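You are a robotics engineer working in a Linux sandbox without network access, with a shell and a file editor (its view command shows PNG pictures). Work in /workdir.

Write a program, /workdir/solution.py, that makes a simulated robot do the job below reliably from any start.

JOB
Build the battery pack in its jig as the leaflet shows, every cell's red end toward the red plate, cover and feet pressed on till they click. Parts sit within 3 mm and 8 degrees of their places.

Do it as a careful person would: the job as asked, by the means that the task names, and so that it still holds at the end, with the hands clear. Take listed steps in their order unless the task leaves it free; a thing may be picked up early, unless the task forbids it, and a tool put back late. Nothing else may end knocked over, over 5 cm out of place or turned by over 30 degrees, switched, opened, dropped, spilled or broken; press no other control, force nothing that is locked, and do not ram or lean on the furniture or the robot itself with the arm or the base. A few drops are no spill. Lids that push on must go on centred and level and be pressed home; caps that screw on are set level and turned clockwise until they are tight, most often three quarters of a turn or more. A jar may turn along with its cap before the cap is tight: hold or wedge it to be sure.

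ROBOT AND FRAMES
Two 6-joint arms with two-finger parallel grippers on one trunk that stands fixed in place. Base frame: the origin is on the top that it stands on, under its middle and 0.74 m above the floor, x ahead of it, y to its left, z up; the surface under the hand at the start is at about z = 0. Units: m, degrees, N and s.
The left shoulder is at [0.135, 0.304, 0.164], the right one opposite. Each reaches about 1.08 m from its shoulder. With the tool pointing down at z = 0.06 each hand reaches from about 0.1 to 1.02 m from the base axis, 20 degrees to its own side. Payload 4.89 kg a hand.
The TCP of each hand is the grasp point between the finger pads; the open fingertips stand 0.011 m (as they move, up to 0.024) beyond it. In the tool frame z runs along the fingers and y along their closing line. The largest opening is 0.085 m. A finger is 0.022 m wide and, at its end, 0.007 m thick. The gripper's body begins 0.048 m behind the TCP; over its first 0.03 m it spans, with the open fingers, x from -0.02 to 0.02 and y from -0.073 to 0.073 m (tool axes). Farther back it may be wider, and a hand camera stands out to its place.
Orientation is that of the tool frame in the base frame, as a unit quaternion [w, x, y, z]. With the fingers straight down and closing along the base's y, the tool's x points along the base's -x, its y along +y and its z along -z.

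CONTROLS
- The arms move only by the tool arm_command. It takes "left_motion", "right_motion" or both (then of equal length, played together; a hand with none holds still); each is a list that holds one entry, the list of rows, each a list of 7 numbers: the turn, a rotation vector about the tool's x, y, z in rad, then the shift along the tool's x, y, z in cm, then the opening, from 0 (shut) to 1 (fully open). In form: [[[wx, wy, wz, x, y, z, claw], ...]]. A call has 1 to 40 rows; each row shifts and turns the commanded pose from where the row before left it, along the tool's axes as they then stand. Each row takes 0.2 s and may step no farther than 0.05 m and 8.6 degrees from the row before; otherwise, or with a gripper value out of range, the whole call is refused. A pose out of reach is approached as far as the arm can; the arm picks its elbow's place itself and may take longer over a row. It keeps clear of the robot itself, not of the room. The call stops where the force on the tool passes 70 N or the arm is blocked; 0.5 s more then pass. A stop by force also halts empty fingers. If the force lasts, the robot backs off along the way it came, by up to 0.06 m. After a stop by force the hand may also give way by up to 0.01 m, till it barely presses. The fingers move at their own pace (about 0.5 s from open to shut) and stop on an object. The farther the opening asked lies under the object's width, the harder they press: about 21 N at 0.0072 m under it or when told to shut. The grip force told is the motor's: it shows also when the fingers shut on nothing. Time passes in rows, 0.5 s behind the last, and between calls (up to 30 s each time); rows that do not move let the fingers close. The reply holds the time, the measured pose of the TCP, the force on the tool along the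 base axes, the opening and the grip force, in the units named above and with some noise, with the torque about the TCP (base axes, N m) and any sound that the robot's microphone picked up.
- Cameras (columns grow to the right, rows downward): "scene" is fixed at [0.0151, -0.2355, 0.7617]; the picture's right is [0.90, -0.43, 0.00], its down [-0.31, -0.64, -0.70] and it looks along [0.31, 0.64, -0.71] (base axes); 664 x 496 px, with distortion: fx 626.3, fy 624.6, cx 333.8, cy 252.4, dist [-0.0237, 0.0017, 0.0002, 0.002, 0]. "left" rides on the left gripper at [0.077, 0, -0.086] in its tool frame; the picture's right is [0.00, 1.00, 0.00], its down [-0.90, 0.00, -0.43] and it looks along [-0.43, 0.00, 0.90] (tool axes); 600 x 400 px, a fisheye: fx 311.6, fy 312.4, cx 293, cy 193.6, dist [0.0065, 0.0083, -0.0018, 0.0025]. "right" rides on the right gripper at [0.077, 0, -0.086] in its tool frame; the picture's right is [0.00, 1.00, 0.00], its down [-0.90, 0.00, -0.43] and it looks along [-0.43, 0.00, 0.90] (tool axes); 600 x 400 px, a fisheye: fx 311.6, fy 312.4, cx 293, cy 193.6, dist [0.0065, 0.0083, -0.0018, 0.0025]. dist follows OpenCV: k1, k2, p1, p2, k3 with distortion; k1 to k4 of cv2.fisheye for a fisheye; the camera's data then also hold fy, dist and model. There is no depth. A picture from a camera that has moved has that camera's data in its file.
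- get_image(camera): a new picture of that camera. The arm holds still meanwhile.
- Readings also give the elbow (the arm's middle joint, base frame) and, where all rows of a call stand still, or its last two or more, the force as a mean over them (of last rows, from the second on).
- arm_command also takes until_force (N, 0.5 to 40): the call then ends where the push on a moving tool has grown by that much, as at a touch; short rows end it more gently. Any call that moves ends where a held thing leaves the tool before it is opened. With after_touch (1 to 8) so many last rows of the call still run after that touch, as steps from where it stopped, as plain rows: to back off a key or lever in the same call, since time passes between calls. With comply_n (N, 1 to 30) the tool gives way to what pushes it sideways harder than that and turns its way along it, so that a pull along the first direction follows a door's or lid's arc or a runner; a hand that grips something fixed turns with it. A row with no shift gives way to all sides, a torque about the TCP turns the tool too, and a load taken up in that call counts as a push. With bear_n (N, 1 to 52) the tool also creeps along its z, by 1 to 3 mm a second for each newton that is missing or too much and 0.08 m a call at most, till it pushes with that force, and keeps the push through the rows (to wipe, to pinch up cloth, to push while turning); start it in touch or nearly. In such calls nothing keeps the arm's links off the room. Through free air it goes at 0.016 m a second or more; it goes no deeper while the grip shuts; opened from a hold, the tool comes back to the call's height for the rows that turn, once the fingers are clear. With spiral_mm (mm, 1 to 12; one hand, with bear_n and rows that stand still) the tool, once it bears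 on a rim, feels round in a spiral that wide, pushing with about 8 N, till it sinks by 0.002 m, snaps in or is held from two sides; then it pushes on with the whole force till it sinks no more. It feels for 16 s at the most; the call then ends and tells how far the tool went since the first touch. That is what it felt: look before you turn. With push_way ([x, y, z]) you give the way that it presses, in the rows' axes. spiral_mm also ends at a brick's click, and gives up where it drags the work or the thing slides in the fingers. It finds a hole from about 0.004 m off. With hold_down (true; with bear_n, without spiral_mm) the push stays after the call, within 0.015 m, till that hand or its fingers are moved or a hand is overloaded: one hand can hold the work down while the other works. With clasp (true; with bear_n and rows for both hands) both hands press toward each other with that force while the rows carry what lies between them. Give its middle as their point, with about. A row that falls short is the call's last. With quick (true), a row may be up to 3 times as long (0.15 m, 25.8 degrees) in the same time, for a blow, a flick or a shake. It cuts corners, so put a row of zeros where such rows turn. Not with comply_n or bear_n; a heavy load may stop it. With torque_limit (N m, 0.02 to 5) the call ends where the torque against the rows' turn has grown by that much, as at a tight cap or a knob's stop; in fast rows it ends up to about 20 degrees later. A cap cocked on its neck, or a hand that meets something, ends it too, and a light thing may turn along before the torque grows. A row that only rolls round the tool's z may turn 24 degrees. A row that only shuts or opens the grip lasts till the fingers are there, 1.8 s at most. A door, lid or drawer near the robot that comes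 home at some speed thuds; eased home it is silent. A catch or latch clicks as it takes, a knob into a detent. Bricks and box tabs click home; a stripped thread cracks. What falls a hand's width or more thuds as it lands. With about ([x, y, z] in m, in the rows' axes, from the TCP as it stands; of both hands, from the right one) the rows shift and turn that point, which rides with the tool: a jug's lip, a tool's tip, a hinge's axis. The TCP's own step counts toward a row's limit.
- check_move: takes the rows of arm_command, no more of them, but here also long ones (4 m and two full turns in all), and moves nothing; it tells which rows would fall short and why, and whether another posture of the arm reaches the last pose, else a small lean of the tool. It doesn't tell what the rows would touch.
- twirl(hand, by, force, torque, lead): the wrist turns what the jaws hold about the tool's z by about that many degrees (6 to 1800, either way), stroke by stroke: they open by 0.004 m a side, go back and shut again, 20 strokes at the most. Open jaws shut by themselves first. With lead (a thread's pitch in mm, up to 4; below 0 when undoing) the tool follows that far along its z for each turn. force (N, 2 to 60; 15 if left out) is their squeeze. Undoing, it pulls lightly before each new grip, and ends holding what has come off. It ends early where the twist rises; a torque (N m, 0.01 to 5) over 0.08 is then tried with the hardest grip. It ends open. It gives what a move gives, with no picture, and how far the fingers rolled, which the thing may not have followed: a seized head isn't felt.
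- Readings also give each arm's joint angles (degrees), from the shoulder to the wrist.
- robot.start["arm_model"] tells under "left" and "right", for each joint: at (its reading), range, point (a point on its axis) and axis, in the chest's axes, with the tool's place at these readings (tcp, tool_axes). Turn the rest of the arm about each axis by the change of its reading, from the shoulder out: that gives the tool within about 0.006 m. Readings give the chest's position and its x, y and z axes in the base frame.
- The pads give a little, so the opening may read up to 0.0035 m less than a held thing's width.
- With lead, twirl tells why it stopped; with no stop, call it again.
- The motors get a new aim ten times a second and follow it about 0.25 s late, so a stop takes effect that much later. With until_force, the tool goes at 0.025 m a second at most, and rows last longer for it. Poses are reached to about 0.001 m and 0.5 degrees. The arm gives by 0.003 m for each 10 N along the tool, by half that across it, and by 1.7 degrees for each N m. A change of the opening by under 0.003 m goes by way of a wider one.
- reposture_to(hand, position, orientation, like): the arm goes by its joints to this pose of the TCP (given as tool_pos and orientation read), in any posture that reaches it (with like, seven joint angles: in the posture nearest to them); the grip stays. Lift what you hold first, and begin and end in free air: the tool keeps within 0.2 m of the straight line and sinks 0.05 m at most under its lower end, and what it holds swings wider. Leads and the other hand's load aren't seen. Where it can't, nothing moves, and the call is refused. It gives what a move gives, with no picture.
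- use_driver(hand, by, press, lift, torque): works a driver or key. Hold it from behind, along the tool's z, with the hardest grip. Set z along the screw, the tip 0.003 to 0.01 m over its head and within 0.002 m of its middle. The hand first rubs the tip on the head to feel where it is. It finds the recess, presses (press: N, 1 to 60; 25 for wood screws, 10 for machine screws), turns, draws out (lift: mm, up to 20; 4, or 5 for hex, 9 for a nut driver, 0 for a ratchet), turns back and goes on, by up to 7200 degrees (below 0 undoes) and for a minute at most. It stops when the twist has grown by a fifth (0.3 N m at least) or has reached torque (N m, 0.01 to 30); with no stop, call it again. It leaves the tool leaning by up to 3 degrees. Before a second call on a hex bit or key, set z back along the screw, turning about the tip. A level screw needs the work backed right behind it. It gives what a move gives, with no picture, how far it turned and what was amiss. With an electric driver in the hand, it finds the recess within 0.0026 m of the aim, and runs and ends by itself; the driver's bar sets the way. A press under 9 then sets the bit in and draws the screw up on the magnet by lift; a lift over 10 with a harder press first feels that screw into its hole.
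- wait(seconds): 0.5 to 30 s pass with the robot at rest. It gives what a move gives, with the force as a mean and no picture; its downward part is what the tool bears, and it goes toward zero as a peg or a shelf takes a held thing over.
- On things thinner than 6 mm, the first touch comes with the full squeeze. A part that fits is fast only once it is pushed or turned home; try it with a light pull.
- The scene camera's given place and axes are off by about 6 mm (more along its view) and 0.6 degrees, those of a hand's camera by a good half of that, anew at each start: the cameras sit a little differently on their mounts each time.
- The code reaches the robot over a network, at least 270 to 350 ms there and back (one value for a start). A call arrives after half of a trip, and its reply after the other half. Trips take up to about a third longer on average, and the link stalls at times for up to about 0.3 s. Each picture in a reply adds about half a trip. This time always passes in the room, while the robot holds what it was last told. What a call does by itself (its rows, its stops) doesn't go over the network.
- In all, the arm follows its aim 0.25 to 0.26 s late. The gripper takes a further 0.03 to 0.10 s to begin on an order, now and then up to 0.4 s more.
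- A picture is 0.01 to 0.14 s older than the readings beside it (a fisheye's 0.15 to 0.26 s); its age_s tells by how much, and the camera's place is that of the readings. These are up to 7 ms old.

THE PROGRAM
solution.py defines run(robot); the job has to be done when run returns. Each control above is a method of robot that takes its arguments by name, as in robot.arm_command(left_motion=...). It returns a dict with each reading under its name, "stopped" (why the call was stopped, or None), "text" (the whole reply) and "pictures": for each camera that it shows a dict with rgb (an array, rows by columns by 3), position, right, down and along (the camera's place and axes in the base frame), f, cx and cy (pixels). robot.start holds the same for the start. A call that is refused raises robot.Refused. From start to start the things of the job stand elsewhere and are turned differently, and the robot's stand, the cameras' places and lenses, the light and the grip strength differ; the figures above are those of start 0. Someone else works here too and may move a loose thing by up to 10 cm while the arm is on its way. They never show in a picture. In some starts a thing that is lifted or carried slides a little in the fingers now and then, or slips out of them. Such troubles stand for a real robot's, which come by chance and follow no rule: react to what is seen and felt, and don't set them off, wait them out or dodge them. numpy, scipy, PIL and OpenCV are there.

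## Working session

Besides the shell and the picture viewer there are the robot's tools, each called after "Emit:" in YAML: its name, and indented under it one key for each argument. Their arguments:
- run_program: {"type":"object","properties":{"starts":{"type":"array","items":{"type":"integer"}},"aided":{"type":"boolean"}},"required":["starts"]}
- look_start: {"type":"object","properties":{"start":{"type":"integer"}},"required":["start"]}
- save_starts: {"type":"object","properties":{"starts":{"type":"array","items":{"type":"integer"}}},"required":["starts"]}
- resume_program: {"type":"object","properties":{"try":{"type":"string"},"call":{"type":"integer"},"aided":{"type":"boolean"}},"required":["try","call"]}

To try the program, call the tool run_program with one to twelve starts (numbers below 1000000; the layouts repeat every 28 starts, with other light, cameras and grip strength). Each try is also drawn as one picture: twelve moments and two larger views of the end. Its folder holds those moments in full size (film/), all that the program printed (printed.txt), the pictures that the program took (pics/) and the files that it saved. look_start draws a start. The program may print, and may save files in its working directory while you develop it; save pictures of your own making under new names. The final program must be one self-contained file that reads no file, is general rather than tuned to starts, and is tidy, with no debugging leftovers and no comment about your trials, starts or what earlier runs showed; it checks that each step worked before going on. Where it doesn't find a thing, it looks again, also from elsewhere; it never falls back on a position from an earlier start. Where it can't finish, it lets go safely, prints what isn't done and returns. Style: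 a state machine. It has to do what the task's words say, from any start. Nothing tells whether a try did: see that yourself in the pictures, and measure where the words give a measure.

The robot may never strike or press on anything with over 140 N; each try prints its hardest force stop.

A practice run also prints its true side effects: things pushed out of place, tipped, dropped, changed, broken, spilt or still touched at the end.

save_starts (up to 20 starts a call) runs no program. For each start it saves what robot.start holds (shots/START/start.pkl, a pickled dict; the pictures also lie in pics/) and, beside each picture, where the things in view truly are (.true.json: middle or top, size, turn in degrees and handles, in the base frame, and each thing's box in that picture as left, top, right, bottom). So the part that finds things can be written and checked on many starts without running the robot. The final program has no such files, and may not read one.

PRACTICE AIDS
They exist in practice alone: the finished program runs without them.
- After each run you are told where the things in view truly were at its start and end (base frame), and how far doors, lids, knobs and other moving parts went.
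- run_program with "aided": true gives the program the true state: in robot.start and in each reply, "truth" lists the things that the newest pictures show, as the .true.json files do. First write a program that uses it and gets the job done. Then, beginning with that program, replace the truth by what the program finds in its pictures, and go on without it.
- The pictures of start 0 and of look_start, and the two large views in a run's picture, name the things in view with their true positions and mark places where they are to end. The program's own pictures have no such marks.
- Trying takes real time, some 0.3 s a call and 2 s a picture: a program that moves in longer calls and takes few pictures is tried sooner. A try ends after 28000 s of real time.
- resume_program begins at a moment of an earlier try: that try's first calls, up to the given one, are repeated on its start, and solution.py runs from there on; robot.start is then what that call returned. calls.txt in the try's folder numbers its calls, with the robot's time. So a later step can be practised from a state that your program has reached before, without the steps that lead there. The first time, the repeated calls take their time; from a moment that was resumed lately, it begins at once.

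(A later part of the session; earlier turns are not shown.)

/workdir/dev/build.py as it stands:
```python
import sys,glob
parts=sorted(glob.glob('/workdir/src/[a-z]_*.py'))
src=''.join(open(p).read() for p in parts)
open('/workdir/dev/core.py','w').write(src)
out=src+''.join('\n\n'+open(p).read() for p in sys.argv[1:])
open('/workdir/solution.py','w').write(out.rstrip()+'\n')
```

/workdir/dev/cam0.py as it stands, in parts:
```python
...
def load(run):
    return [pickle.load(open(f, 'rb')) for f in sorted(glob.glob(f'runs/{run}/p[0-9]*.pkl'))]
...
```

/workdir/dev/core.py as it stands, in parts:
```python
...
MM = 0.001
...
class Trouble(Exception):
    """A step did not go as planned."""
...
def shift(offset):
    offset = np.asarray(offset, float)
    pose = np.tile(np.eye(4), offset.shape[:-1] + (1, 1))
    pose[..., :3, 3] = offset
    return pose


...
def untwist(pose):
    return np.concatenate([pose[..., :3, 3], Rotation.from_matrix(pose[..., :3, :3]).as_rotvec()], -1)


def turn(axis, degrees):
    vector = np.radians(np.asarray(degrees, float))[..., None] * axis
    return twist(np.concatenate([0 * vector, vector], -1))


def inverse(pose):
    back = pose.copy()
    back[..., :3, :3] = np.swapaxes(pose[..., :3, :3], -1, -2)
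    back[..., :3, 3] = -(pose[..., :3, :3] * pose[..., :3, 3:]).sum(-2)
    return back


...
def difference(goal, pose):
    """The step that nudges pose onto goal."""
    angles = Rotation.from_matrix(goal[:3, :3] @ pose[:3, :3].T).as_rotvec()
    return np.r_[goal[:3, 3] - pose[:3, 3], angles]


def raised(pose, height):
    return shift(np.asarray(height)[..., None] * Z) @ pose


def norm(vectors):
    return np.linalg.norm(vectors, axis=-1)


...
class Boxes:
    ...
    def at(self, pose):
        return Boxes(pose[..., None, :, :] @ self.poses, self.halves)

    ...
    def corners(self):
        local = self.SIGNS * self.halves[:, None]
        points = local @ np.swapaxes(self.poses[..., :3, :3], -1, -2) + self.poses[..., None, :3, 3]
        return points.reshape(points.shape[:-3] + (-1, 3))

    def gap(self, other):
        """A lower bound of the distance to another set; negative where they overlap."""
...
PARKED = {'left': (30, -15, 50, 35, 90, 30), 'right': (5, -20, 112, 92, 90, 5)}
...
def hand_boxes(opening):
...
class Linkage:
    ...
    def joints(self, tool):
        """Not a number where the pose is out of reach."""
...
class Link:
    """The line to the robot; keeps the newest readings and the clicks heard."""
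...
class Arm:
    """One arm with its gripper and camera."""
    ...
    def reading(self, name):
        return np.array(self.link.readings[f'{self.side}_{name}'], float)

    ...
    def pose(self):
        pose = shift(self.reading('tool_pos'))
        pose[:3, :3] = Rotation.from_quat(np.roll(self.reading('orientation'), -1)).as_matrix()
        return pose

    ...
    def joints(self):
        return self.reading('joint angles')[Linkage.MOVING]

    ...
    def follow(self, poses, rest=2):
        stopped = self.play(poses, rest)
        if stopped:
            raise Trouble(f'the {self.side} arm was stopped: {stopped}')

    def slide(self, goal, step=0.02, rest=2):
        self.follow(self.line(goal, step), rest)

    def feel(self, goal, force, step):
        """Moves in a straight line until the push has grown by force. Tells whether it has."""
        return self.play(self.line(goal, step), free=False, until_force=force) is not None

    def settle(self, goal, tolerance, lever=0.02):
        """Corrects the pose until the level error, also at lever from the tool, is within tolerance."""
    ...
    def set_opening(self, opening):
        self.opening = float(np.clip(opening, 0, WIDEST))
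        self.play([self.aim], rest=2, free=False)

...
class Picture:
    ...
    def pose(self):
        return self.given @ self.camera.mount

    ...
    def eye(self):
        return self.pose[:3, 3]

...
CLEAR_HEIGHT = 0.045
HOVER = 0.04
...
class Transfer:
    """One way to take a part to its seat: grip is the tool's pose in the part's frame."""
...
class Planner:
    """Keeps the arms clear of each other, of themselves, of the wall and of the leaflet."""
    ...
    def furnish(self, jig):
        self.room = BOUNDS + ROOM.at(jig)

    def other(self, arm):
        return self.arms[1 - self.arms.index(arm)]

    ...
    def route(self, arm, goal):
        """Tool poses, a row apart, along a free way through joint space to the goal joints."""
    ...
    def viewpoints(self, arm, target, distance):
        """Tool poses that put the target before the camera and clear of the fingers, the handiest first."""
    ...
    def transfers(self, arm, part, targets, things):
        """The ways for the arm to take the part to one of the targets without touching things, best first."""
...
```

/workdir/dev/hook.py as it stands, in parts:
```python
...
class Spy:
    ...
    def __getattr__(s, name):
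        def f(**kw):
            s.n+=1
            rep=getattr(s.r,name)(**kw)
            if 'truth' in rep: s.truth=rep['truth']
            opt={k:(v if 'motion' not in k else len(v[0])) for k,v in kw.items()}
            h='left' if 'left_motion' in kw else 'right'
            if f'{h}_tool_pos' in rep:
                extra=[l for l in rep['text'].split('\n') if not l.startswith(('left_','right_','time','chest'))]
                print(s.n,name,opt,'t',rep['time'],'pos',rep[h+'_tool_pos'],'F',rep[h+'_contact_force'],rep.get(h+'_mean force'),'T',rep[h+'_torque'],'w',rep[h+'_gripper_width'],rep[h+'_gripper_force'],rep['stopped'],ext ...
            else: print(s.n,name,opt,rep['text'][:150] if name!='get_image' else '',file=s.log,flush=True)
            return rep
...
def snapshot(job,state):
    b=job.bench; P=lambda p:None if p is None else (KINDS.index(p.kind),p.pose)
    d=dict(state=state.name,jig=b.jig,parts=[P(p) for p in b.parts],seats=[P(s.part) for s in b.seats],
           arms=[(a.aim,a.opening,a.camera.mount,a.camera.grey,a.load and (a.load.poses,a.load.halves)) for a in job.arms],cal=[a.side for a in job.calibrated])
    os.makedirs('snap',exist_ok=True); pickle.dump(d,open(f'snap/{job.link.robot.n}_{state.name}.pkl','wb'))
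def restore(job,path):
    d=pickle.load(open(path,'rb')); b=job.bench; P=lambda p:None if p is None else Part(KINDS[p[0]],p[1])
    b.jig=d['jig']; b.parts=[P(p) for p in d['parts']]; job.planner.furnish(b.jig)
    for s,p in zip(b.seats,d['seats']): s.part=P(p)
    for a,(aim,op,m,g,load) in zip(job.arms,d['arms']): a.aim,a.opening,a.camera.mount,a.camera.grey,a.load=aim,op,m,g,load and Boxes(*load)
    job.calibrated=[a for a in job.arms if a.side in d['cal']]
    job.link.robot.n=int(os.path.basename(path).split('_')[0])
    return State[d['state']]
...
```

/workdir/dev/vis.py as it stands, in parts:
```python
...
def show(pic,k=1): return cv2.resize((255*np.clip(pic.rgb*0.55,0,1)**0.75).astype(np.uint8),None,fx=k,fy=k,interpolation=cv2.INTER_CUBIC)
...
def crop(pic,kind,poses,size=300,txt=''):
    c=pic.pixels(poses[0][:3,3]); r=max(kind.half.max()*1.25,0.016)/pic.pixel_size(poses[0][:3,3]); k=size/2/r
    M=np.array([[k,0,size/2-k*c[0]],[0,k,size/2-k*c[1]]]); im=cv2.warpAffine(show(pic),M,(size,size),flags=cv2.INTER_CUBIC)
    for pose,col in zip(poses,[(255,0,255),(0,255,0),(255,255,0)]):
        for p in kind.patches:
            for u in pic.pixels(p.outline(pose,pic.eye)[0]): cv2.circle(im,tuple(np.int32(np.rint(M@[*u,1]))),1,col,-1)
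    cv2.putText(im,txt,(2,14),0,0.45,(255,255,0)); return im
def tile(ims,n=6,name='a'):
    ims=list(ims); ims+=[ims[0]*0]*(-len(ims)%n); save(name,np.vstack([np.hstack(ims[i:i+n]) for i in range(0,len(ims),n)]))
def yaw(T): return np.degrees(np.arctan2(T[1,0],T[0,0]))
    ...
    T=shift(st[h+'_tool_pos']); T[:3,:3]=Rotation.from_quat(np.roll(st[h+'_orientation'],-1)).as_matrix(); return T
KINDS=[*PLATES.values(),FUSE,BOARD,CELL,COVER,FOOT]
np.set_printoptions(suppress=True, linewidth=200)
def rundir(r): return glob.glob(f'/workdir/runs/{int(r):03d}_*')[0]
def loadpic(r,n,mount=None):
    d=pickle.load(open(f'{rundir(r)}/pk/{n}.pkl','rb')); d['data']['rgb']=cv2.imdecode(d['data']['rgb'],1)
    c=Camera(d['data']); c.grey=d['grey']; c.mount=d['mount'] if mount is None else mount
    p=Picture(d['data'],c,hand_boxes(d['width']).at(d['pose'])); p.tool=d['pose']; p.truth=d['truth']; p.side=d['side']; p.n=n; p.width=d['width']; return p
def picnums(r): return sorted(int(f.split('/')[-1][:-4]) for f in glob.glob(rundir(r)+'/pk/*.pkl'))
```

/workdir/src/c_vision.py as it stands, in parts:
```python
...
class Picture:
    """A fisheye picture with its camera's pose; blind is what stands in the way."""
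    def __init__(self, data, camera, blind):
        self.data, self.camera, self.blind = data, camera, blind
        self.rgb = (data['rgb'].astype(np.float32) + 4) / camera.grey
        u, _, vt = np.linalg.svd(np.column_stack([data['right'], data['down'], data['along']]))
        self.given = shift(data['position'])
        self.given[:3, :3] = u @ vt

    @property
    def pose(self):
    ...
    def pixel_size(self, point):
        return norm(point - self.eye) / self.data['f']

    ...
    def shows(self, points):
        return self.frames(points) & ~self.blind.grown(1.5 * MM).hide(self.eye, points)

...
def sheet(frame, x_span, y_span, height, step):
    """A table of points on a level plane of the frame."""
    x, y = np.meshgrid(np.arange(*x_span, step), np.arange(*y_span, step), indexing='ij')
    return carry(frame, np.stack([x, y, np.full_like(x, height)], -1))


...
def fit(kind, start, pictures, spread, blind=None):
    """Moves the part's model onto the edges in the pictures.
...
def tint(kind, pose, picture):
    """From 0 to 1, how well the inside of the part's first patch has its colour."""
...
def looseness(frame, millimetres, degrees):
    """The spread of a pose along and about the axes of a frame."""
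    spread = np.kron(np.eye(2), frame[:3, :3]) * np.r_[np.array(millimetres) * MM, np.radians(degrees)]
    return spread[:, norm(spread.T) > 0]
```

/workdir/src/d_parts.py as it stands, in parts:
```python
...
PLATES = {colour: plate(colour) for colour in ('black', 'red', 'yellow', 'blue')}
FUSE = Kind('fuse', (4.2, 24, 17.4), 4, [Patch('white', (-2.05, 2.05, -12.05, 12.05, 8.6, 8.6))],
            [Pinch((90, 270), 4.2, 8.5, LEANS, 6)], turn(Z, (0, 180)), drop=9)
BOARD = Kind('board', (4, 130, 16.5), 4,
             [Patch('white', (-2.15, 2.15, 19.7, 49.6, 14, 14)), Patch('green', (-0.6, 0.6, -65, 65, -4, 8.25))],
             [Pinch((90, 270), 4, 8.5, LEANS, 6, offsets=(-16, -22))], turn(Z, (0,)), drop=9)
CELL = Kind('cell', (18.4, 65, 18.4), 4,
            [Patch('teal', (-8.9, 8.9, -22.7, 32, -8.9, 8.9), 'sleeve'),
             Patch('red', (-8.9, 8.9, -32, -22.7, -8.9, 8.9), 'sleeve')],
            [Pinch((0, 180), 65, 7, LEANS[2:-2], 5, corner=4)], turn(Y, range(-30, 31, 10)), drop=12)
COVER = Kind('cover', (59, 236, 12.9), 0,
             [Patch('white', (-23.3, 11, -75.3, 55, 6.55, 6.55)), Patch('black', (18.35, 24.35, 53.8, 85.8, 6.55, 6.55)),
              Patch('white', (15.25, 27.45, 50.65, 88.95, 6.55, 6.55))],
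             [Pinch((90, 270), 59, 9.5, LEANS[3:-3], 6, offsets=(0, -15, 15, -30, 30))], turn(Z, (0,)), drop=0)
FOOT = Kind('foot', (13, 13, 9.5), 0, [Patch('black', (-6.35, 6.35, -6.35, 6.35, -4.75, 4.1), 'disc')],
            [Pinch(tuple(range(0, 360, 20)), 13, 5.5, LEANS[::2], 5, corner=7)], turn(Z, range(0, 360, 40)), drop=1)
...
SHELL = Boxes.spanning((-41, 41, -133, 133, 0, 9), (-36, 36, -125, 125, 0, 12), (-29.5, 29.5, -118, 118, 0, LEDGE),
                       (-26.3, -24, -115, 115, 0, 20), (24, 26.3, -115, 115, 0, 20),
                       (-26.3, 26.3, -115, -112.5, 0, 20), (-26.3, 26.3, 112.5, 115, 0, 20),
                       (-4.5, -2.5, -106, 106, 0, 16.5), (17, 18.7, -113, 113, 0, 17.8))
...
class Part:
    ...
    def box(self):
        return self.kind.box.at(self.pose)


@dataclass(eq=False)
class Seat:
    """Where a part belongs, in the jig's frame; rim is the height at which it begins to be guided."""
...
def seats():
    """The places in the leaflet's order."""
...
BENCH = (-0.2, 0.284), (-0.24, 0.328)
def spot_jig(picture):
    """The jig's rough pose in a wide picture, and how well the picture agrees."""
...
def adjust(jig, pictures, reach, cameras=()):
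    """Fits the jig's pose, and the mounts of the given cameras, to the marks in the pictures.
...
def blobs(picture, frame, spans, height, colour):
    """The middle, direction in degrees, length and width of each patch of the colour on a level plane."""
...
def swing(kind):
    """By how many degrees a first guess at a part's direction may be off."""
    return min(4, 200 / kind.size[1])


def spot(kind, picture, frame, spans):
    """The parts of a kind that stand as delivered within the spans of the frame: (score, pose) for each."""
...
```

Emit:
run_program:
  starts: [0]
  aided: true

```text
start 0: the program ran to its end; ended at 67 s after 28 calls; force stops 0; side effects: none; picture: runs/008_start0/film.png
truly, at the start (base frame, m): black contact plate middle [0.273, 0.422, 0.013], turned -6.0 degrees; blue contact plate middle [0.194, 0.43, 0.013], turned -6.0 degrees; yellow contact plate middle [0.313, 0.418, 0.013], turned -6.0 degrees; red contact plate middle [0.233, 0.426, 0.013], turned -6.0 degrees; green protection board middle [0.391, 0.225, 0.016], turned -85.0 degrees; white thermal fuse middle [0.353, 0.414, 0.013], turned -96.0 degrees; teal lithium cell middle [0.324, 0.317, 0.013], turned 5.0 degrees; teal lithium cell middle [0.327, 0.278, 0.013], turned 5.0 degrees; teal lithium cell middle [0.331, 0.239, 0.013], turned -175.0 degrees; teal lithium cell middle [0.334, 0.2, 0.013], turned 5.0 degrees; teal lithium cell middle [0.338, 0.161, 0.013], turned -175.0 degrees; teal lithium cell middle [0.341, 0.123, 0.013], turned 5.0 degrees; pack cover middle [0.472, 0.194, 0.009], turned -86.0 degrees; pack foot middle [0.497, 0.338, 0.006], turned -93.0 degrees; pack foot middle [0.395, 0.528, 0.006], turned -101.0 degrees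; battery leaflet middle [0.622, 0.255, 0.133], turned -90.0 degrees
truly, at the end (base frame, m): black contact plate middle [0.273, 0.422, 0.013], turned -6.0 degrees; blue contact plate middle [0.194, 0.43, 0.013], turned -6.0 degrees; yellow contact plate middle [0.313, 0.418, 0.013], turned -6.0 degrees; red contact plate middle [0.233, 0.426, 0.013], turned -6.0 degrees; green protection board middle [0.391, 0.225, 0.016], turned -85.0 degrees; white thermal fuse middle [0.353, 0.414, 0.013], turned -96.0 degrees; teal lithium cell middle [0.324, 0.317, 0.013], turned 5.0 degrees; teal lithium cell middle [0.327, 0.278, 0.013], turned 5.0 degrees; teal lithium cell middle [0.331, 0.239, 0.013], turned -175.0 degrees; teal lithium cell middle [0.334, 0.2, 0.013], turned 5.0 degrees; teal lithium cell middle [0.338, 0.161, 0.013], turned -175.0 degrees; teal lithium cell middle [0.341, 0.123, 0.013], turned 5.0 degrees; pack cover middle [0.472, 0.194, 0.009], turned -86.0 degrees; pack foot middle [0.497, 0.338, 0.006], turned -93.0 degrees; pack foot middle [0.395, 0.528, 0.006], turned -101.0 degrees; contact rack middle [0.273, 0.422, 0.005], turned -96.0 degrees
calibrated left 4 43 0.1172412487040333 [ 0.0004  0.0032  0.0039  0.0012  0.0071 -0.0054] [0.2403 0.2202 0.     0.     0.     0.0059]
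calibrated right 4 43 0.11448320421254721 [-0.0004 -0.0004 -0.0003 -0.0079  0.0048 -0.0043] [0.2396 0.2203 0.     0.     0.     0.0059]
```

```bash
cd /workdir; cat > dev/v1.py <<'E'
from vis import *
r=sys.argv[1]; ims=[]
for n in picnums(r):
    p=loadpic(r,n); print(n,p.side,p.eye.round(3),p.pose[:3,2].round(2),round(yaw(p.tool)))
    ims.append(cv2.resize(show(p),(360,240),interpolation=cv2.INTER_AREA))
tile(ims,4)
E
python3 dev/v1.py 8; cat runs/008_start0/log.txt | cut -c1-200 | head -12; python3 - <<'E'
import pickle,numpy as np,glob
d=pickle.load(open(glob.glob('/workdir/runs/008_start0/snap/*PLAN*')[0],'rb'))
for k,T in d['parts']: print(k,(T[:3,3]*1000).round(1),round(np.degrees(np.arctan2(T[1,0],T[0,0])),1))
E
```

```text
3 left [0.216 0.216 0.206] [ 0.23 -0.   -0.97] 180
5 left [0.232 0.235 0.21 ] [ 0.06 -0.22 -0.97] 105
7 left [0.232 0.199 0.21 ] [ 0.06  0.22 -0.97] -105
9 left [0.234 0.167 0.205] [-0.11  0.16 -0.98] 30
12 right [0.222 0.221 0.207] [ 0.23 -0.   -0.97] -180
14 right [0.237 0.202 0.209] [ 0.06  0.22 -0.97] -105
16 right [0.256 0.211 0.208] [-0.2   0.12 -0.97] -30
18 right [0.234 0.239 0.208] [ 0.06 -0.23 -0.97] 105
20 right [0.396 0.142 0.258] [-0.06 -0.23 -0.97] 75
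22 right [0.396 0.291 0.26 ] [-0.06 -0.23 -0.97] 75
24 right [0.388 0.387 0.258] [ 0.01 -0.02 -1.  ] 90
26 right [0.236 0.444 0.258] [ 0.   -0.24 -0.97] 90
28 right [0.342 0.491 0.257] [-0.06 -0.23 -0.97] 75
== 0 FIND_JIG black plate
1 arm_command {'right_motion': 11} t 6.3 pos [0.393, -0.2567, 0.3083] F [-0.3, 0.3, 0.0] None T [0.02, -0.02, 0.02] w 0.0854 0.0 None ["right joints allow a turn about the tool's z of: [170.0, -180.0]
2 arm_command {'left_motion': 11} t 9.3 pos [0.2729, 0.2158, 0.1063] F [-1.2, -0.2, 0.5] [0.28, -0.65, -0.71] T [-0.01, 0.0, 0.03] w 0.0853 0.0 None ["left joints allow a turn about the tool's z of: [
3 get_image {'camera': 'left'} 
4 arm_command {'left_motion': 13} t 13.2 pos [0.247, 0.1797, 0.1104] F [0.1, 0.4, 0.2] [-0.05, 0.04, -0.1] T [0.0, 0.01, 0.04] w 0.0853 0.0 None ["left joints allow a turn about the tool's z of: [130.
5 get_image {'camera': 'left'} 
6 arm_command {'left_motion': 23} t 19.1 pos [0.2463, 0.2543, 0.1098] F [-0.6, -0.3, 0.0] [-0.43, 0.03, -0.14] T [0.01, -0.02, -0.05] w 0.0853 0.1 None ["left joints allow a turn about the tool's z of
7 get_image {'camera': 'left'} 
8 arm_command {'left_motion': 34} t 27.4 pos [0.1951, 0.1653, 0.0969] F [0.3, -0.3, -0.6] [-0.03, -0.48, 0.11] T [0.02, -0.02, -0.01] w 0.0853 0.0 None ["left joints allow a turn about the tool's z of
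9 get_image {'camera': 'left'} 
10 arm_command {'left_motion': 20} t 33.1 pos [0.176, 0.1963, 0.6534] F [0.0, -0.5, -1.5] None T [0.02, 0.02, 0.02] w 0.0853 0.0 None ["left joints allow a turn about the tool's z of: [200.0, -140.0]"
11 arm_command {'right_motion': 20} t 37.9 pos [0.2792, 0.2213, 0.1079] F [0.6, -0.9, -0.5] [-0.07, -0.13, -0.22] T [0.02, 0.01, -0.02] w 0.0854 0.0 None ["right joints allow a turn about the tool's z
6 [323.8 316.4  13.2] 95.2
6 [333.9 199.9  13.2] 95.4
6 [331.4 238.7  13.2] -84.6
6 [341.2 122.4  13.2] 95.3
6 [338.6 161.2  13.2] -84.6
6 [327.5 277.7  13.2] 95.2
1 [233.1 425.   13.2] 174.3
2 [313.  418.2  13.2] 174.9
3 [193.3 428.8  13.2] 174.5
4 [352.8 414.5  12.7] 175.0
0 [273.2 421.7  13.2] 174.6
8 [394.5 529.2   4.7] -52.0
8 [498.5 338.7   4.7] -135.5
```

View /workdir/view/a.png

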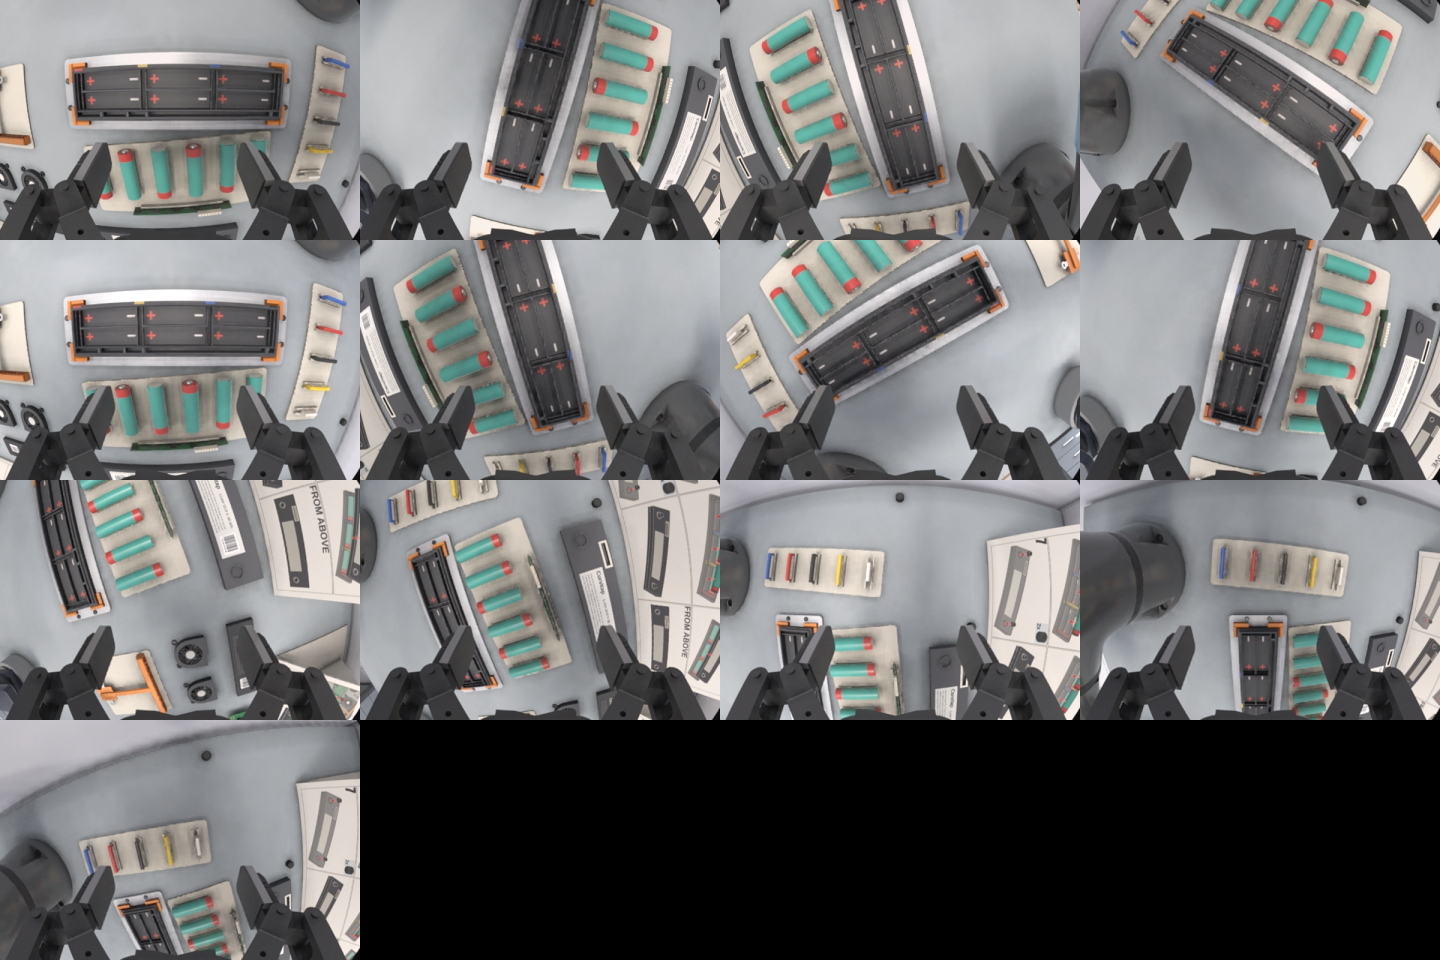

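```bash
cd /workdir; cat > dev/v2.py <<'E'
from vis import *
r=8; J=shift([0.2396,0.2202,0]); ims=[]
for n in picnums(r)[4:]:
    p=loadpic(r,n)
    for k in (BOARD,COVER):
        key=k.patches[0]; h=k.stands*MM+k.half[2]+key.centre[2]
        print(n,k.name,[(c[:2].round(3).tolist(),round(l*1000),round(w*1000,1)) for c,d,l,w in blobs(p,J,BENCH,h,key.colour) if l>0.015 and 0.35<c[0]<0.5],[(round(s,2),T[:2,3].round(3).tolist()) for s,T in spot(k,p,J,BENCH) if s>0.15])
p=loadpic(r,22); print(p.camera.grey, np.median(p.rgb[20:60,250:300].reshape(-1,3),0))
for n in (12,20,22):
    p=loadpic(r,n); ims.append(crop(p,BOARD,[shift([0.391,0.225,0.01225])@turn(Z,5)],420))
tile(ims,3)
E
python3 dev/v2.py
```

```text
12 board [([0.359, 0.293], 26, np.float64(16.4)), ([0.391, 0.535], 62, np.float64(20.2)), ([0.377, 0.146], 25, np.float64(14.6)), ([0.386, 0.26], 30, np.float64(4.4))] [(np.float64(0.17), [0.275, 0.332]), (np.float64(0.17), [0.269, 0.263]), (np.float64(0.5), [0.383, 0.294]), (np.float64(0.74), [0.389, 0.225])]
12 cover [([0.369, 0.298], 28, np.float64(17.6)), ([0.366, 0.546], 24, np.float64(3.7)), ([0.388, 0.14], 26, np.float64(15.7)), ([0.398, 0.263], 32, np.float64(4.7)), ([0.411, 0.546], 22, np.float64(3.2))] [(np.float64(0.23), [0.255, -0.002]), (np.float64(0.17), [0.234, 0.01])]
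14 board [([0.377, 0.137], 44, np.float64(21.9)), ([0.407, 0.062], 52, np.float64(23.7)), ([0.45, 0.186], 115, np.float64(31.5)), ([0.472, 0.25], 19, np.float64(14.0)), ([0.5, 0.259], 24, np.float64(6.6))] []
14 cover [([0.387, 0.132], 47, np.float64(23.3)), ([0.419, 0.051], 56, np.float64(25.2)), ([0.465, 0.185], 123, np.float64(33.8)), ([0.489, 0.254], 21, np.float64(14.6))] [(np.float64(0.46), [0.461, 0.172]), (np.float64(0.57), [0.471, 0.193])]
16 board [([0.356, 0.291], 83, np.float64(50.7)), ([0.401, 0.332], 90, np.float64(67.1))] [(np.float64(0.24), [0.205, 0.106]), (np.float64(0.21), [0.278, 0.105])]
16 cover [([0.363, 0.297], 89, np.float64(54.6)), ([0.411, 0.341], 96, np.float64(72.3)), ([0.381, 0.268], 22, np.float64(1.4))] []
18 board [([0.352, 0.266], 167, np.float64(53.9)), ([0.389, 0.341], 70, np.float64(57.0)), ([0.366, 0.1], 33, np.float64(6.8)), ([0.387, 0.261], 30, np.float64(5.4)), ([0.397, 0.178], 25, np.float64(9.7)), ([0.43, 0.371], 19, np.float64(12.0)), ([0.448, 0.214], 69, np.float64(32.5)), ([0.45, 0.361], 39, np.float64(21.1)), ([0.471, 0.264], 39, np.float64(14.7))] [(np.float64(0.56), [0.384, 0.296]), (np.float64(0.7), [0.39, 0.226])]
18 cover [([0.361, 0.268], 179, np.float64(58.0)), ([0.4, 0.348], 75, np.float64(61.1)), ([0.376, 0.09], 35, np.float64(7.8)), ([0.398, 0.263], 33, np.float64(5.7)), ([0.408, 0.173], 27, np.float64(10.5)), ([0.461, 0.372], 43, np.float64(34.5)), ([0.463, 0.212], 74, np.float64(34.9)), ([0.488, 0.266], 41, np.float64(15.6))] []
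20 board [([0.368, 0.218], 42, np.float64(23.1)), ([0.352, 0.236], 22, np.float64(1.6)), ([0.376, 0.183], 26, np.float64(19.4)), ([0.39, 0.136], 53, np.float64(30.6)), ([0.463, 0.171], 98, np.float64(33.2))] [(np.float64(0.48), [0.218, 0.168]), (np.float64(0.42), [0.217, 0.106])]
20 cover [([0.375, 0.185], 28, np.float64(20.5)), ([0.39, 0.136], 55, np.float64(32.5)), ([0.467, 0.173], 104, np.float64(34.9))] [(np.float64(0.19), [0.462, 0.163])]
22 board [([0.377, 0.315], 47, np.float64(28.2)), ([0.388, 0.261], 30, np.float64(3.2)), ([0.462, 0.212], 80, np.float64(33.1)), ([0.484, 0.266], 39, np.float64(14.4))] [(np.float64(0.21), [0.195, 0.102]), (np.float64(0.28), [0.259, 0.107]), (np.float64(0.15), [0.219, 0.107]), (np.float64(0.24), [0.285, 0.11]), (np.float64(0.55), [0.385, 0.295]), (np.float64(0.71), [0.391, 0.225])]
22 cover [([0.376, 0.316], 50, np.float64(29.8)), ([0.387, 0.259], 31, np.float64(3.4)), ([0.466, 0.208], 85, np.float64(34.9)), ([0.489, 0.265], 42, np.float64(15.3))] [(np.float64(0.16), [0.295, 0.406])]
24 board [([0.376, 0.321], 50, np.float64(31.3)), ([0.389, 0.259], 28, np.float64(3.7)), ([0.461, 0.25], 32, np.float64(12.7)), ([0.482, 0.262], 25, np.float64(5.6)), ([0.489, 0.401], 64, np.float64(7.5))] [(np.float64(0.19), [0.283, 0.261]), (np.float64(0.27), [0.35, 0.279]), (np.float64(0.29), [0.29, 0.335]), (np.float64(0.28), [0.359, 0.342]), (np.float64(0.53), [0.386, 0.294]), (np.float64(0.49), [0.392, 0.225]), (np.float64(0.43), [0.424, 0.252]), (np.float64(0.35), [0.493, 0.255])]
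24 cover [([0.375, 0.317], 52, np.float64(33.0)), ([0.389, 0.25], 26, np.float64(4.0)), ([0.464, 0.242], 34, np.float64(13.3)), ([0.487, 0.255], 26, np.float64(6.0)), ([0.495, 0.402], 67, np.float64(7.9))] []
26 board [([0.367, 0.34], 28, np.float64(16.9)), ([0.452, 0.384], 54, np.float64(39.1))] []
26 cover [([0.375, 0.334], 30, np.float64(17.9)), ([0.464, 0.38], 57, np.float64(41.4))] []
28 board [([0.353, 0.416], 23, np.float64(3.0))] [(np.float64(0.26), [0.215, 0.347]), (np.float64(0.26), [0.215, 0.277]), (np.float64(0.3), [0.212, 0.365]), (np.float64(0.28), [0.285, 0.363]), (np.float64(0.19), [0.221, 0.406]), (np.float64(0.21), [0.291, 0.401]), (np.float64(0.21), [0.249, 0.404]), (np.float64(0.17), [0.322, 0.397]), (np.float64(0.22), [0.286, 0.355]), (np.float64(0.2), [0.285, 0.285]), (np.float64(0.27), [0.356, 0.453]), (np.float64(0.28), [0.349, 0.379])]
28 cover [([0.353, 0.412], 24, np.float64(3.1))] []
[ 99. 103. 104.] [1.010101  1.0388349 1.0673077]
```

View /workdir/view/a.png

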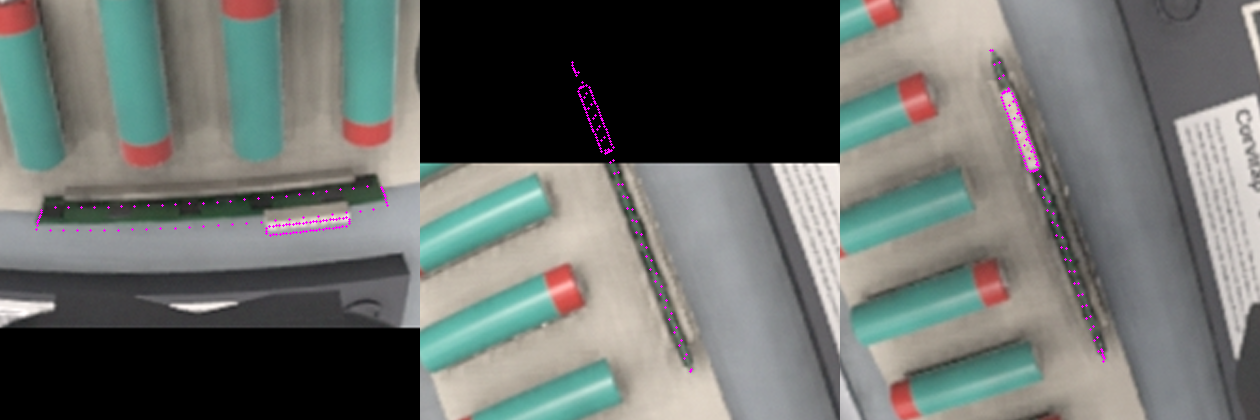

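```bash
cd /workdir; cat > src/f_bench.py <<'E'
# ---------------------------------------------------------------- what is on the bench

# The kinds that are hardest to mistake come first, so that their places are ruled out for the others.
KINDS = (CELL, COVER, PLATES['red'], PLATES['yellow'], PLATES['blue'], BOARD, FUSE, PLATES['black'], FOOT)


class Bench:
    """The jig, the loose parts and the seats, as far as they have been seen."""

    def __init__(self):
        self.jig = None
        self.parts = []
        self.seats = seats()

    def loose(self, kind):
        return [part for part in self.parts if part.kind is kind]

    def missing(self, kind):
        return sum(seat.kind is kind and seat.part is None for seat in self.seats) - len(self.loose(kind))

    def things(self, but=None):
        """Boxes round everything that the fingers must not touch."""
        parts = self.parts + [seat.part for seat in self.seats if seat.part]
        return sum((part.box for part in parts if part is not but), SHELL.at(self.jig))

    def vacant(self, part):
        """Whether the part would lie clear of the jig and of the parts that are known."""
        return part.box.gap(self.things(but=part)) > -MM

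    def agreement(self, part, pictures):
        """Fits the part to the pictures that show it; from 0 to 1, how well two or more of them agree."""
        kind, blind = part.kind, self.things(but=part)
        key = kind.patches[0].box.at(part.pose).corners()
        views = [picture for picture in pictures if picture.shows(key).mean() > 0.7]
        views = sorted(views, key=lambda picture: picture.pixel_size(part.pose[:3, 3]))[:4]
        if len(views) < 2:
            return 0.0
        match = fit(kind, part.pose, views, looseness(part.pose, (1.5, 1.5, 0), (0, 0, swing(kind))), blind)
        part.pose = match.pose
        return match.found * np.median([tint(kind, part.pose, view) for view in views])

    def survey(self, pictures):
        """Adds the loose parts that the pictures show and that are still missing."""
        for kind in KINDS:
            missing = self.missing(kind)
            if missing <= 0:
                continue
            for picture in pictures:
                if kind not in picture.sightings:
                    picture.sightings[kind] = list(spot(kind, picture, self.jig, BENCH))
            candidates = []
            for score, pose in sorted((sighting for picture in pictures for sighting in picture.sightings[kind]),
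                                      key=lambda sighting: -sighting[0]):
                part = Part(kind, pose)
                if score > 0.3 and self.vacant(part) and all(norm(pose - other.pose).max() > 4 * MM for other in candidates):
                    candidates.append(part)
            candidates = candidates[:3 * missing + 4]
            scores = [self.agreement(part, pictures) for part in candidates]
            print(kind.name, np.round(sorted(scores)[::-1], 2))
            for index in np.argsort(scores)[::-1]:
                if scores[index] > 0.5 and self.missing(kind) > 0 and self.vacant(candidates[index]):
                    self.parts.append(candidates[index])


E
python3 - <<'E'
p='/workdir/src/f_bench.py'; s=open(p).read()
s=s.replace("if score > 0.3 and self.vacant(part) and all(norm(pose - other.pose).max() > 4 * MM for other in candidates):",
"if score > 0.3 and self.vacant(part) and all(part.apart(other) > 4 * MM for other in candidates):")
open(p,'w').write(s)
p='/workdir/src/d_parts.py'; s=open(p).read()
s=s.replace('''        return self.kind.box.at(self.pose)
''','''        return self.kind.box.at(self.pose)

    def apart(self, other):
        return norm(self.pose[:3, 3] - other.pose[:3, 3])
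''')
open(p,'w').write(s)
p='/workdir/src/c_vision.py'; s=open(p).read()
s=s.replace('''        self.given[:3, :3] = u @ vt
''','''        self.given[:3, :3] = u @ vt
        self.sightings = {}
''')
open(p,'w').write(s)
p='/workdir/dev/hook.py'; s=open(p).read()
s=s.replace("KINDS=[*PLATES.values(),FUSE,BOARD,CELL,COVER,FOOT]\n","")
s=s.replace("extra=[l for l in rep['text'].split('\\n') if not l.startswith(('left_','right_','time','chest'))]","extra=[l for l in rep['text'].split('\\n') if not l.startswith(('left','right','time','chest'))]")
s=s.replace("d=dict(state=state.name,","t=job.transfer\n    d=dict(transfer=t and t.part in b.parts and (t.arm.side,b.parts.index(t.part),t.part.kind.pinches.index(t.pinch),t.grip,t.target,t.drop,t.cost),arm=job.arm.side,state=state.name,")
s=s.replace("    job.calibrated=[","    A={a.side:a for a in job.arms}; job.arm=A[d['arm']]; t=d['transfer']\n    if t: p=b.parts[t[1]]; job.transfer=Transfer(A[t[0]],p,p.kind.pinches[t[2]],*t[3:])\n    job.calibrated=[")
open(p,'w').write(s)
p='/workdir/dev/vis.py'; s=open(p).read()
s=s.replace("KINDS=[*PLATES.values(),FUSE,BOARD,CELL,COVER,FOOT]\n","")
open(p,'w').write(s)
E
cat > src/g_job.py <<'E'
# ---------------------------------------------------------------- the job

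class State(Enum):
    FIND_JIG = auto()
    SEARCH = auto()
    PLAN = auto()
    APPROACH = auto()
    GRASP = auto()
    CARRY = auto()
    INSERT = auto()
    PRESS = auto()
    CHECK = auto()
    RECOVER = auto()
    FINISH = auto()
    DONE = auto()


class Job:
    """The state machine: each state is a method that returns the next state."""

    def __init__(self, robot):
        self.link = Link(robot)
        self.arms = [Arm(self.link, side) for side in ('left', 'right')]
        self.planner = Planner(self.arms)
        self.bench = Bench()
        self.calibrated = []
        self.pictures = []
        self.transfer = None
        self.arm = self.arms[0]

    def run(self, state=State.FIND_JIG):
        while state is not State.DONE:
            state = self.step(state)

    def step(self, state):
        return getattr(self, state.name.lower())()

    @property
    def seat(self):
        return next((seat for seat in self.bench.seats if seat.part is None), None)

    # -- moving and looking

    def park(self, arm):
        if abs(arm.joints - PARKED[arm.side]).max() > 5:
            arm.follow(self.planner.route(arm, np.array(PARKED[arm.side], float)), rest=0)

    def travel(self, arm, pose):
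        """Takes the arm to the pose through free air, with the other arm out of the way."""
        self.park(self.planner.other(arm))
        self.arm = arm
        arm.follow(self.planner.route(arm, arm.linkage.joints(pose)))

    def look(self, target, distance, arms=None, unlike=()):
        """A picture of the target, if it can be had, from another side than the pictures in unlike."""
        for arm in arms or (self.arm, self.planner.other(self.arm)):
            poses = self.planner.viewpoints(arm, target, distance)
            if len(poses):
                alike = sum((poses[:, :3, 1] @ other.pose[:3, 0] > 0.4 for other in unlike), np.zeros(len(poses)))
                self.travel(arm, poses[alike.argmin()])
                return [arm.picture()]
        return []

    def calibrate(self, arm):
        """Measures how the arm's camera sits, and the jig with it, from several sides."""
        pictures = []
        for x, y, distance in ((0, 0.08, 0.18), (0.03, 0, 0.22), (0, -0.08, 0.18), (-0.02, 0.04, 0.17), (0.02, -0.05, 0.2)):
            pictures += self.look(carry(self.bench.jig, (x, y, 0)), distance, [arm], pictures)
        for reach in (8 * MM, 3 * MM):
            jig, marks, miss = adjust(self.bench.jig, pictures, reach, [arm.camera])
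            self.bench.jig = jig
        print('calibrated', arm.side, len(pictures), marks, miss, untwist(arm.camera.mount).round(4), untwist(jig).round(4))
        self.calibrated.append(arm)
        return pictures

    # -- states

    def find_jig(self):
        arm = self.arms[0]
        picture = Picture(self.link.readings['pictures'][arm.side], arm.camera, hand_boxes(arm.width).at(arm.pose))
        jig, score = spot_jig(picture)
        self.bench.jig = max((adjust(jig @ turn(Z, yaw), [picture], 5 * MM) for yaw in (0, 180)), key=lambda way: way[1])[0]
        self.planner.furnish(self.bench.jig)
        for arm in self.arms:
            self.pictures += self.calibrate(arm)
        self.bench.jig, marks, miss = adjust(self.bench.jig, self.pictures, 2 * MM, [arm.camera for arm in self.arms])
        print('joint', marks, miss, untwist(self.bench.jig).round(4), *[untwist(arm.camera.mount).round(4) for arm in self.arms])
        return State.SEARCH

    def search(self):
        grid = sheet(self.bench.jig, *BENCH, 0.01, 0.02)
        tried = np.zeros(grid.shape[:2])
        for _ in range(6):
            for _ in range(4):
                views = tried + sum(picture.shows(grid) & (norm(grid - picture.eye) < 0.36) for picture in self.pictures)
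                need = cv2.GaussianBlur(0.4 ** views, (0, 0), 3, borderType=cv2.BORDER_CONSTANT)
                target = grid[np.unravel_index(need.argmax(), need.shape)]
                tried += norm(grid - target) < 0.05
                self.pictures += self.look(target, 0.26, unlike=self.pictures[-1:])
            self.bench.survey(self.pictures)
            if not any(self.bench.missing(kind) for kind in KINDS):
                break
        self.pictures = []
        return State.PLAN

    def plan(self):
        seat, bench = self.seat, self.bench
        if seat is None:
            return State.FINISH
        targets = bench.jig @ seat.pose @ seat.kind.symmetries
        options = [option for part in bench.loose(seat.kind) for arm in self.arms
                   for option in self.planner.transfers(arm, part, targets, bench.things(but=part))]
        self.transfer = min(options, key=lambda option: option.cost + 1.5 * (option.arm is not self.arm))
        return State.APPROACH

    def approach(self):
        transfer = self.transfer
        arm, part = transfer.arm, transfer.part
        arm.opening = (transfer.pinch.width + 2 * transfer.pinch.gap) * MM
        self.travel(arm, part.pose @ transfer.grip @ shift(-HOVER * Z))
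        match = fit(part.kind, part.pose, [arm.picture()], looseness(part.pose, (1.5, 1.5, 0), (0, 0, swing(part.kind))),
                    self.bench.things(but=part))
        print(self.seat.name, 'hover', (difference(match.pose, part.pose) * 1000).round(1), round(match.seen, 2), round(match.found, 2))
        part.pose = match.pose
        return State.GRASP

    def grasp(self):
        transfer = self.transfer
        arm, part = transfer.arm, transfer.part
        pick = part.pose @ transfer.grip
        arm.slide(pick @ shift(-0.015 * Z), step=0.01, rest=1)
        if arm.feel(pick, 6, 0.005):
            raise Trouble('the fingers met something')
        arm.settle(pick, 0.4 * MM)
        transfer.grip = inverse(part.pose) @ arm.pose
        arm.set_opening(0)
        print('width', arm.width)
        arm.load = part.kind.box.at(inverse(transfer.grip))
        arm.slide(raised(arm.aim, 0.012), step=0.004, rest=0)
        arm.slide(raised(arm.aim, CLEAR_HEIGHT + part.kind.half[2] - part.pose[2, 3] - 0.012), step=0.01, rest=0)
        return State.CARRY

    def carry(self):
        transfer, seat = self.transfer, self.seat
        arm, kind = transfer.arm, seat.kind
        place = transfer.target @ transfer.grip
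        floor = transfer.target[2, 3] - kind.half[2]
        self.travel(arm, raised(place, CLEAR_HEIGHT - floor))
        held = arm.pose @ inverse(transfer.grip)
        picture = arm.picture()
        match = fit(kind, held, [picture], looseness(arm.pose, (1.5, 0.3, 1), (0.3, 3, 0.5)))
        print('in hand', (untwist(inverse(arm.pose) @ match.pose @ transfer.grip) * 1000).round(1), round(match.seen, 2), round(match.found, 2),
              'jig', (difference(adjust(self.bench.jig, [picture], 2 * MM)[0], self.bench.jig) * 1000).round(2))
        return State.INSERT

    def insert(self):
        transfer, seat = self.transfer, self.seat
        arm, kind = transfer.arm, seat.kind
        place = transfer.target @ transfer.grip
        above = raised(place, seat.rim + 2.5 * MM - transfer.target[2, 3] + kind.half[2])
        arm.slide(above, step=0.01)
        arm.settle(above, 0.25 * MM, lever=kind.half[1])
        print('above', (difference(arm.pose, above) * 1000).round(2))
        touched = arm.feel(raised(place, transfer.drop if transfer.drop else -2 * MM), 5, 0.002)
        print('insert', touched, round(transfer.drop * 1000, 1), (difference(arm.pose, place) * 1000).round(2), arm.reading('contact_force'))
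        arm.set_opening((transfer.pinch.width + 4) * MM)
        arm.load = None
        arm.slide(raised(arm.aim, 0.035), step=0.007)
        match = fit(kind, transfer.target, [arm.picture()], looseness(transfer.target, (1, 1, 3), (2, 2, 2)), self.bench.things(but=transfer.part))
        print('seated', (difference(match.pose, transfer.target) * 1000).round(1), round(match.seen, 2), round(match.found, 2))
        self.bench.parts.remove(transfer.part)
        transfer.part.pose = self.bench.jig @ seat.pose
        seat.part = transfer.part
        return State.PLAN

    def finish(self):
        for arm in self.arms:
            self.park(arm)
        return State.DONE


def run(robot):
    Job(robot).run()
E
cat > dev/x.py <<'E'
_plan=Job.plan
def _p(self):
    if self.seat and self.seat.name=='back cell 2': return State.FINISH
    return _plan(self)
Job.plan=_p
E
python3 dev/build.py dev/hook.py dev/x.py
```

```text
(no output)
```

Emit:
run_program:
  starts: [1]
  aided: true

```text
start 1: the program ran to its end; ended at 405 s after 203 calls; force stops 0; side effects: none; picture: runs/009_start1/film.png
truly, at the start (base frame, m): black contact plate middle [0.337, 0.416, 0.013], turned -17.0 degrees; blue contact plate middle [0.261, 0.439, 0.013], turned -17.0 degrees; yellow contact plate middle [0.375, 0.404, 0.013], turned -17.0 degrees; red contact plate middle [0.299, 0.427, 0.013], turned -17.0 degrees; green protection board middle [0.403, 0.167, 0.016], turned -84.0 degrees; white thermal fuse middle [0.413, 0.392, 0.013], turned -107.0 degrees; teal lithium cell middle [0.334, 0.257, 0.013], turned 6.0 degrees; teal lithium cell middle [0.338, 0.219, 0.013], turned 6.0 degrees; teal lithium cell middle [0.342, 0.18, 0.013], turned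 -174.0 degrees; teal lithium cell middle [0.346, 0.141, 0.013], turned 6.0 degrees; teal lithium cell middle [0.351, 0.102, 0.013], turned -174.0 degrees; teal lithium cell middle [0.355, 0.063, 0.013], turned 6.0 degrees; pack cover middle [0.472, 0.22, 0.009], turned -90.0 degrees; pack foot middle [0.385, 0.314, 0.006], turned -93.0 degrees; pack foot middle [0.482, 0.477, 0.006], turned -78.0 degrees; contact rack middle [0.337, 0.416, 0.005], turned -107.0 degrees
truly, at the end (base frame, m): black contact plate middle [0.236, 0.329, 0.018], turned -90.0 degrees; blue contact plate middle [0.236, 0.256, 0.018], turned -90.0 degrees; yellow contact plate middle [0.237, 0.184, 0.018], turned -90.0 degrees; red contact plate middle [0.237, 0.111, 0.018], turned -90.0 degrees; green protection board middle [0.262, 0.255, 0.02], turned -90.0 degrees; white thermal fuse middle [0.412, 0.393, 0.013], turned -107.0 degrees; teal lithium cell middle [0.334, 0.257, 0.013], turned 6.0 degrees; teal lithium cell middle [0.338, 0.219, 0.013], turned 6.0 degrees; teal lithium cell middle [0.342, 0.18, 0.013], turned -174.0 degrees; teal lithium cell middle [0.346, 0.141, 0.013], turned 6.0 degrees; teal lithium cell middle [0.247, 0.293, 0.018], turned -90.0 degrees; teal lithium cell middle [0.355, 0.063, 0.013], turned 6.0 degrees; pack cover middle [0.472, 0.22, 0.009], turned -90.0 degrees; pack foot middle [0.385, 0.314, 0.006], turned -93.0 degrees; pack foot middle [0.482, 0.477, 0.006], turned -78.0 degrees; green main board middle [0.445, -0.3, 0.018], turned -90.0 degrees
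in sqrt
  yield cloud.mean(0), np.degrees(np.arctan2(axes[1, 1], axes[0, 1])), *np.sqrt(12 * spreads[::-1])
foot [0.87 0.78 0.25 0.24 0.06]
cover [0. 0.]
yellow plate [0.76]
black plate [0.64 0.24 0.23 0.22 0.11 0.03 0.03]
cover [0.75 0.38]
black plate hover [-0.8  0.5  0.   0.   0.   2.3] 1.0 0.82
width 0.0054
in hand [-2.8 -0.1 -0.7  0.1 15.4 -1.1] 0.26 0.3 jig [-0.37  0.36  0.    0.    0.    1.65]
above [ 0.09  0.16 -0.2  -4.01 -3.99 -1.09]
insert False 4.0 [-0.01  0.66  4.75 -6.01 -1.98  0.91] [-1.4 -1.4  0. ]
seated [  0.9   1.3   4.8 -16.2  -7.8   3.8] 0.72 0.44
red plate hover [-1.5  0.3  0.   0.   0.  13.1] 1.0 0.87
width 0.0051
in hand [ 0.7  0.4  0.1 -0.5 -6.9  5.2] 0.3 0.69 jig [0.18 0.81 0.   0.   0.   1.66]
above [-0.47 -0.19 -0.    0.4   5.2  -4.69]
insert False 4.0 [ 0.13 -1.19  4.65  2.4   5.2  -4.69] [-0.3  0.4  0.1]
seated [ -0.3   0.    1.1  37.4  -0.6 -24.3] 0.67 0.94
yellow plate hover [-1.5  0.5  0.   0.   0.   7.4] 1.0 0.83
width 0.0053
in hand [  1.    0.6   0.4   0.4 -14.7   8.8] 0.31 0.72 jig [0.03 0.1  0.   0.   0.   0.52]
above [ 0.36 -0.19  0.8  -0.26  2.   -0.35]
insert True 0.0 [ 0.86 -0.19  6.45 -0.26  2.   -0.35] [1.  0.2 1.4]
seated [ -0.2   1.8   1.2  33.7   3.  -15.6] 0.71 0.91
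blue plate hover [-1.9 -0.   0.   0.   0.  10.3] 1.0 0.79
width 0.0053
in hand [  1.2   0.7   0.4   0.7 -18.    9.8] 0.31 0.67 jig [0.25 0.19 0.   0.   0.   3.14]
above [-0.06 -0.14  0.1  -0.08  2.    1.4 ]
insert True 0.0 [ 0.64 -0.44  9.55 -0.08  2.    1.4 ] [0.7 0.9 0. ]
seated [-0.5  0.2  0.9 55.9  1.8  2.1] 0.79 0.93
board hover [0.5 0.2 0.  0.  0.  6.3] 1.0 0.8
width 0.0042
in hand [  1.5   0.3   0.5  -0.  -19.5   7.3] 0.18 0.98 jig [ 0.28 -0.41  0.    0.    0.    0.81]
above [0.22 0.03 0.1  4.41 1.55 1.78]
insert False 5.5 [0.62 0.73 5.45 4.41 1.55 1.78] [-0.3  0.4  0.7]
seated [ 0.7  0.   0.8  4.7 -3.6  3.8] 0.57 0.81
fuse hover [ 0.7  0.2  0.   0.   0.  23.9] 1.0 0.56
width 0.0001
in hand [ 0.  0.  0. -0. -0. -0.] 0 0 jig [ 0.56 -0.14  0.    0.    0.    2.83]
above [-0.06 -0.38  0.7   2.93  2.91  2.5 ]
insert False 4.5 [ 0.24 -0.38  5.25  2.93  2.91  2.5 ] [-0.1 -0.8 -0.1]
seated [ 3.8  0.   0.2 -0.6 42.4  8.1] 0.85 0.46
back cell 1 hover [0.6 0.9 0.  0.  0.  3.8] 1.0 0.82
width 0.0649
in hand [-2.7  1.5  1.9  0.2  1.1  6.4] 0.76 0.92 jig [0.19 0.47 0.   0.   0.   1.93]
above [-0.18 -0.02 -0.4  -1.7  -2.81  0.38]
insert False 8.0 [ 0.72 -0.32  9.05  2.33  5.18  0.36] [-1.2  0.  -0.5]
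seated [  0.    1.2  -0.6 -14.5  -0.1  -3. ] 0.72 0.95
```

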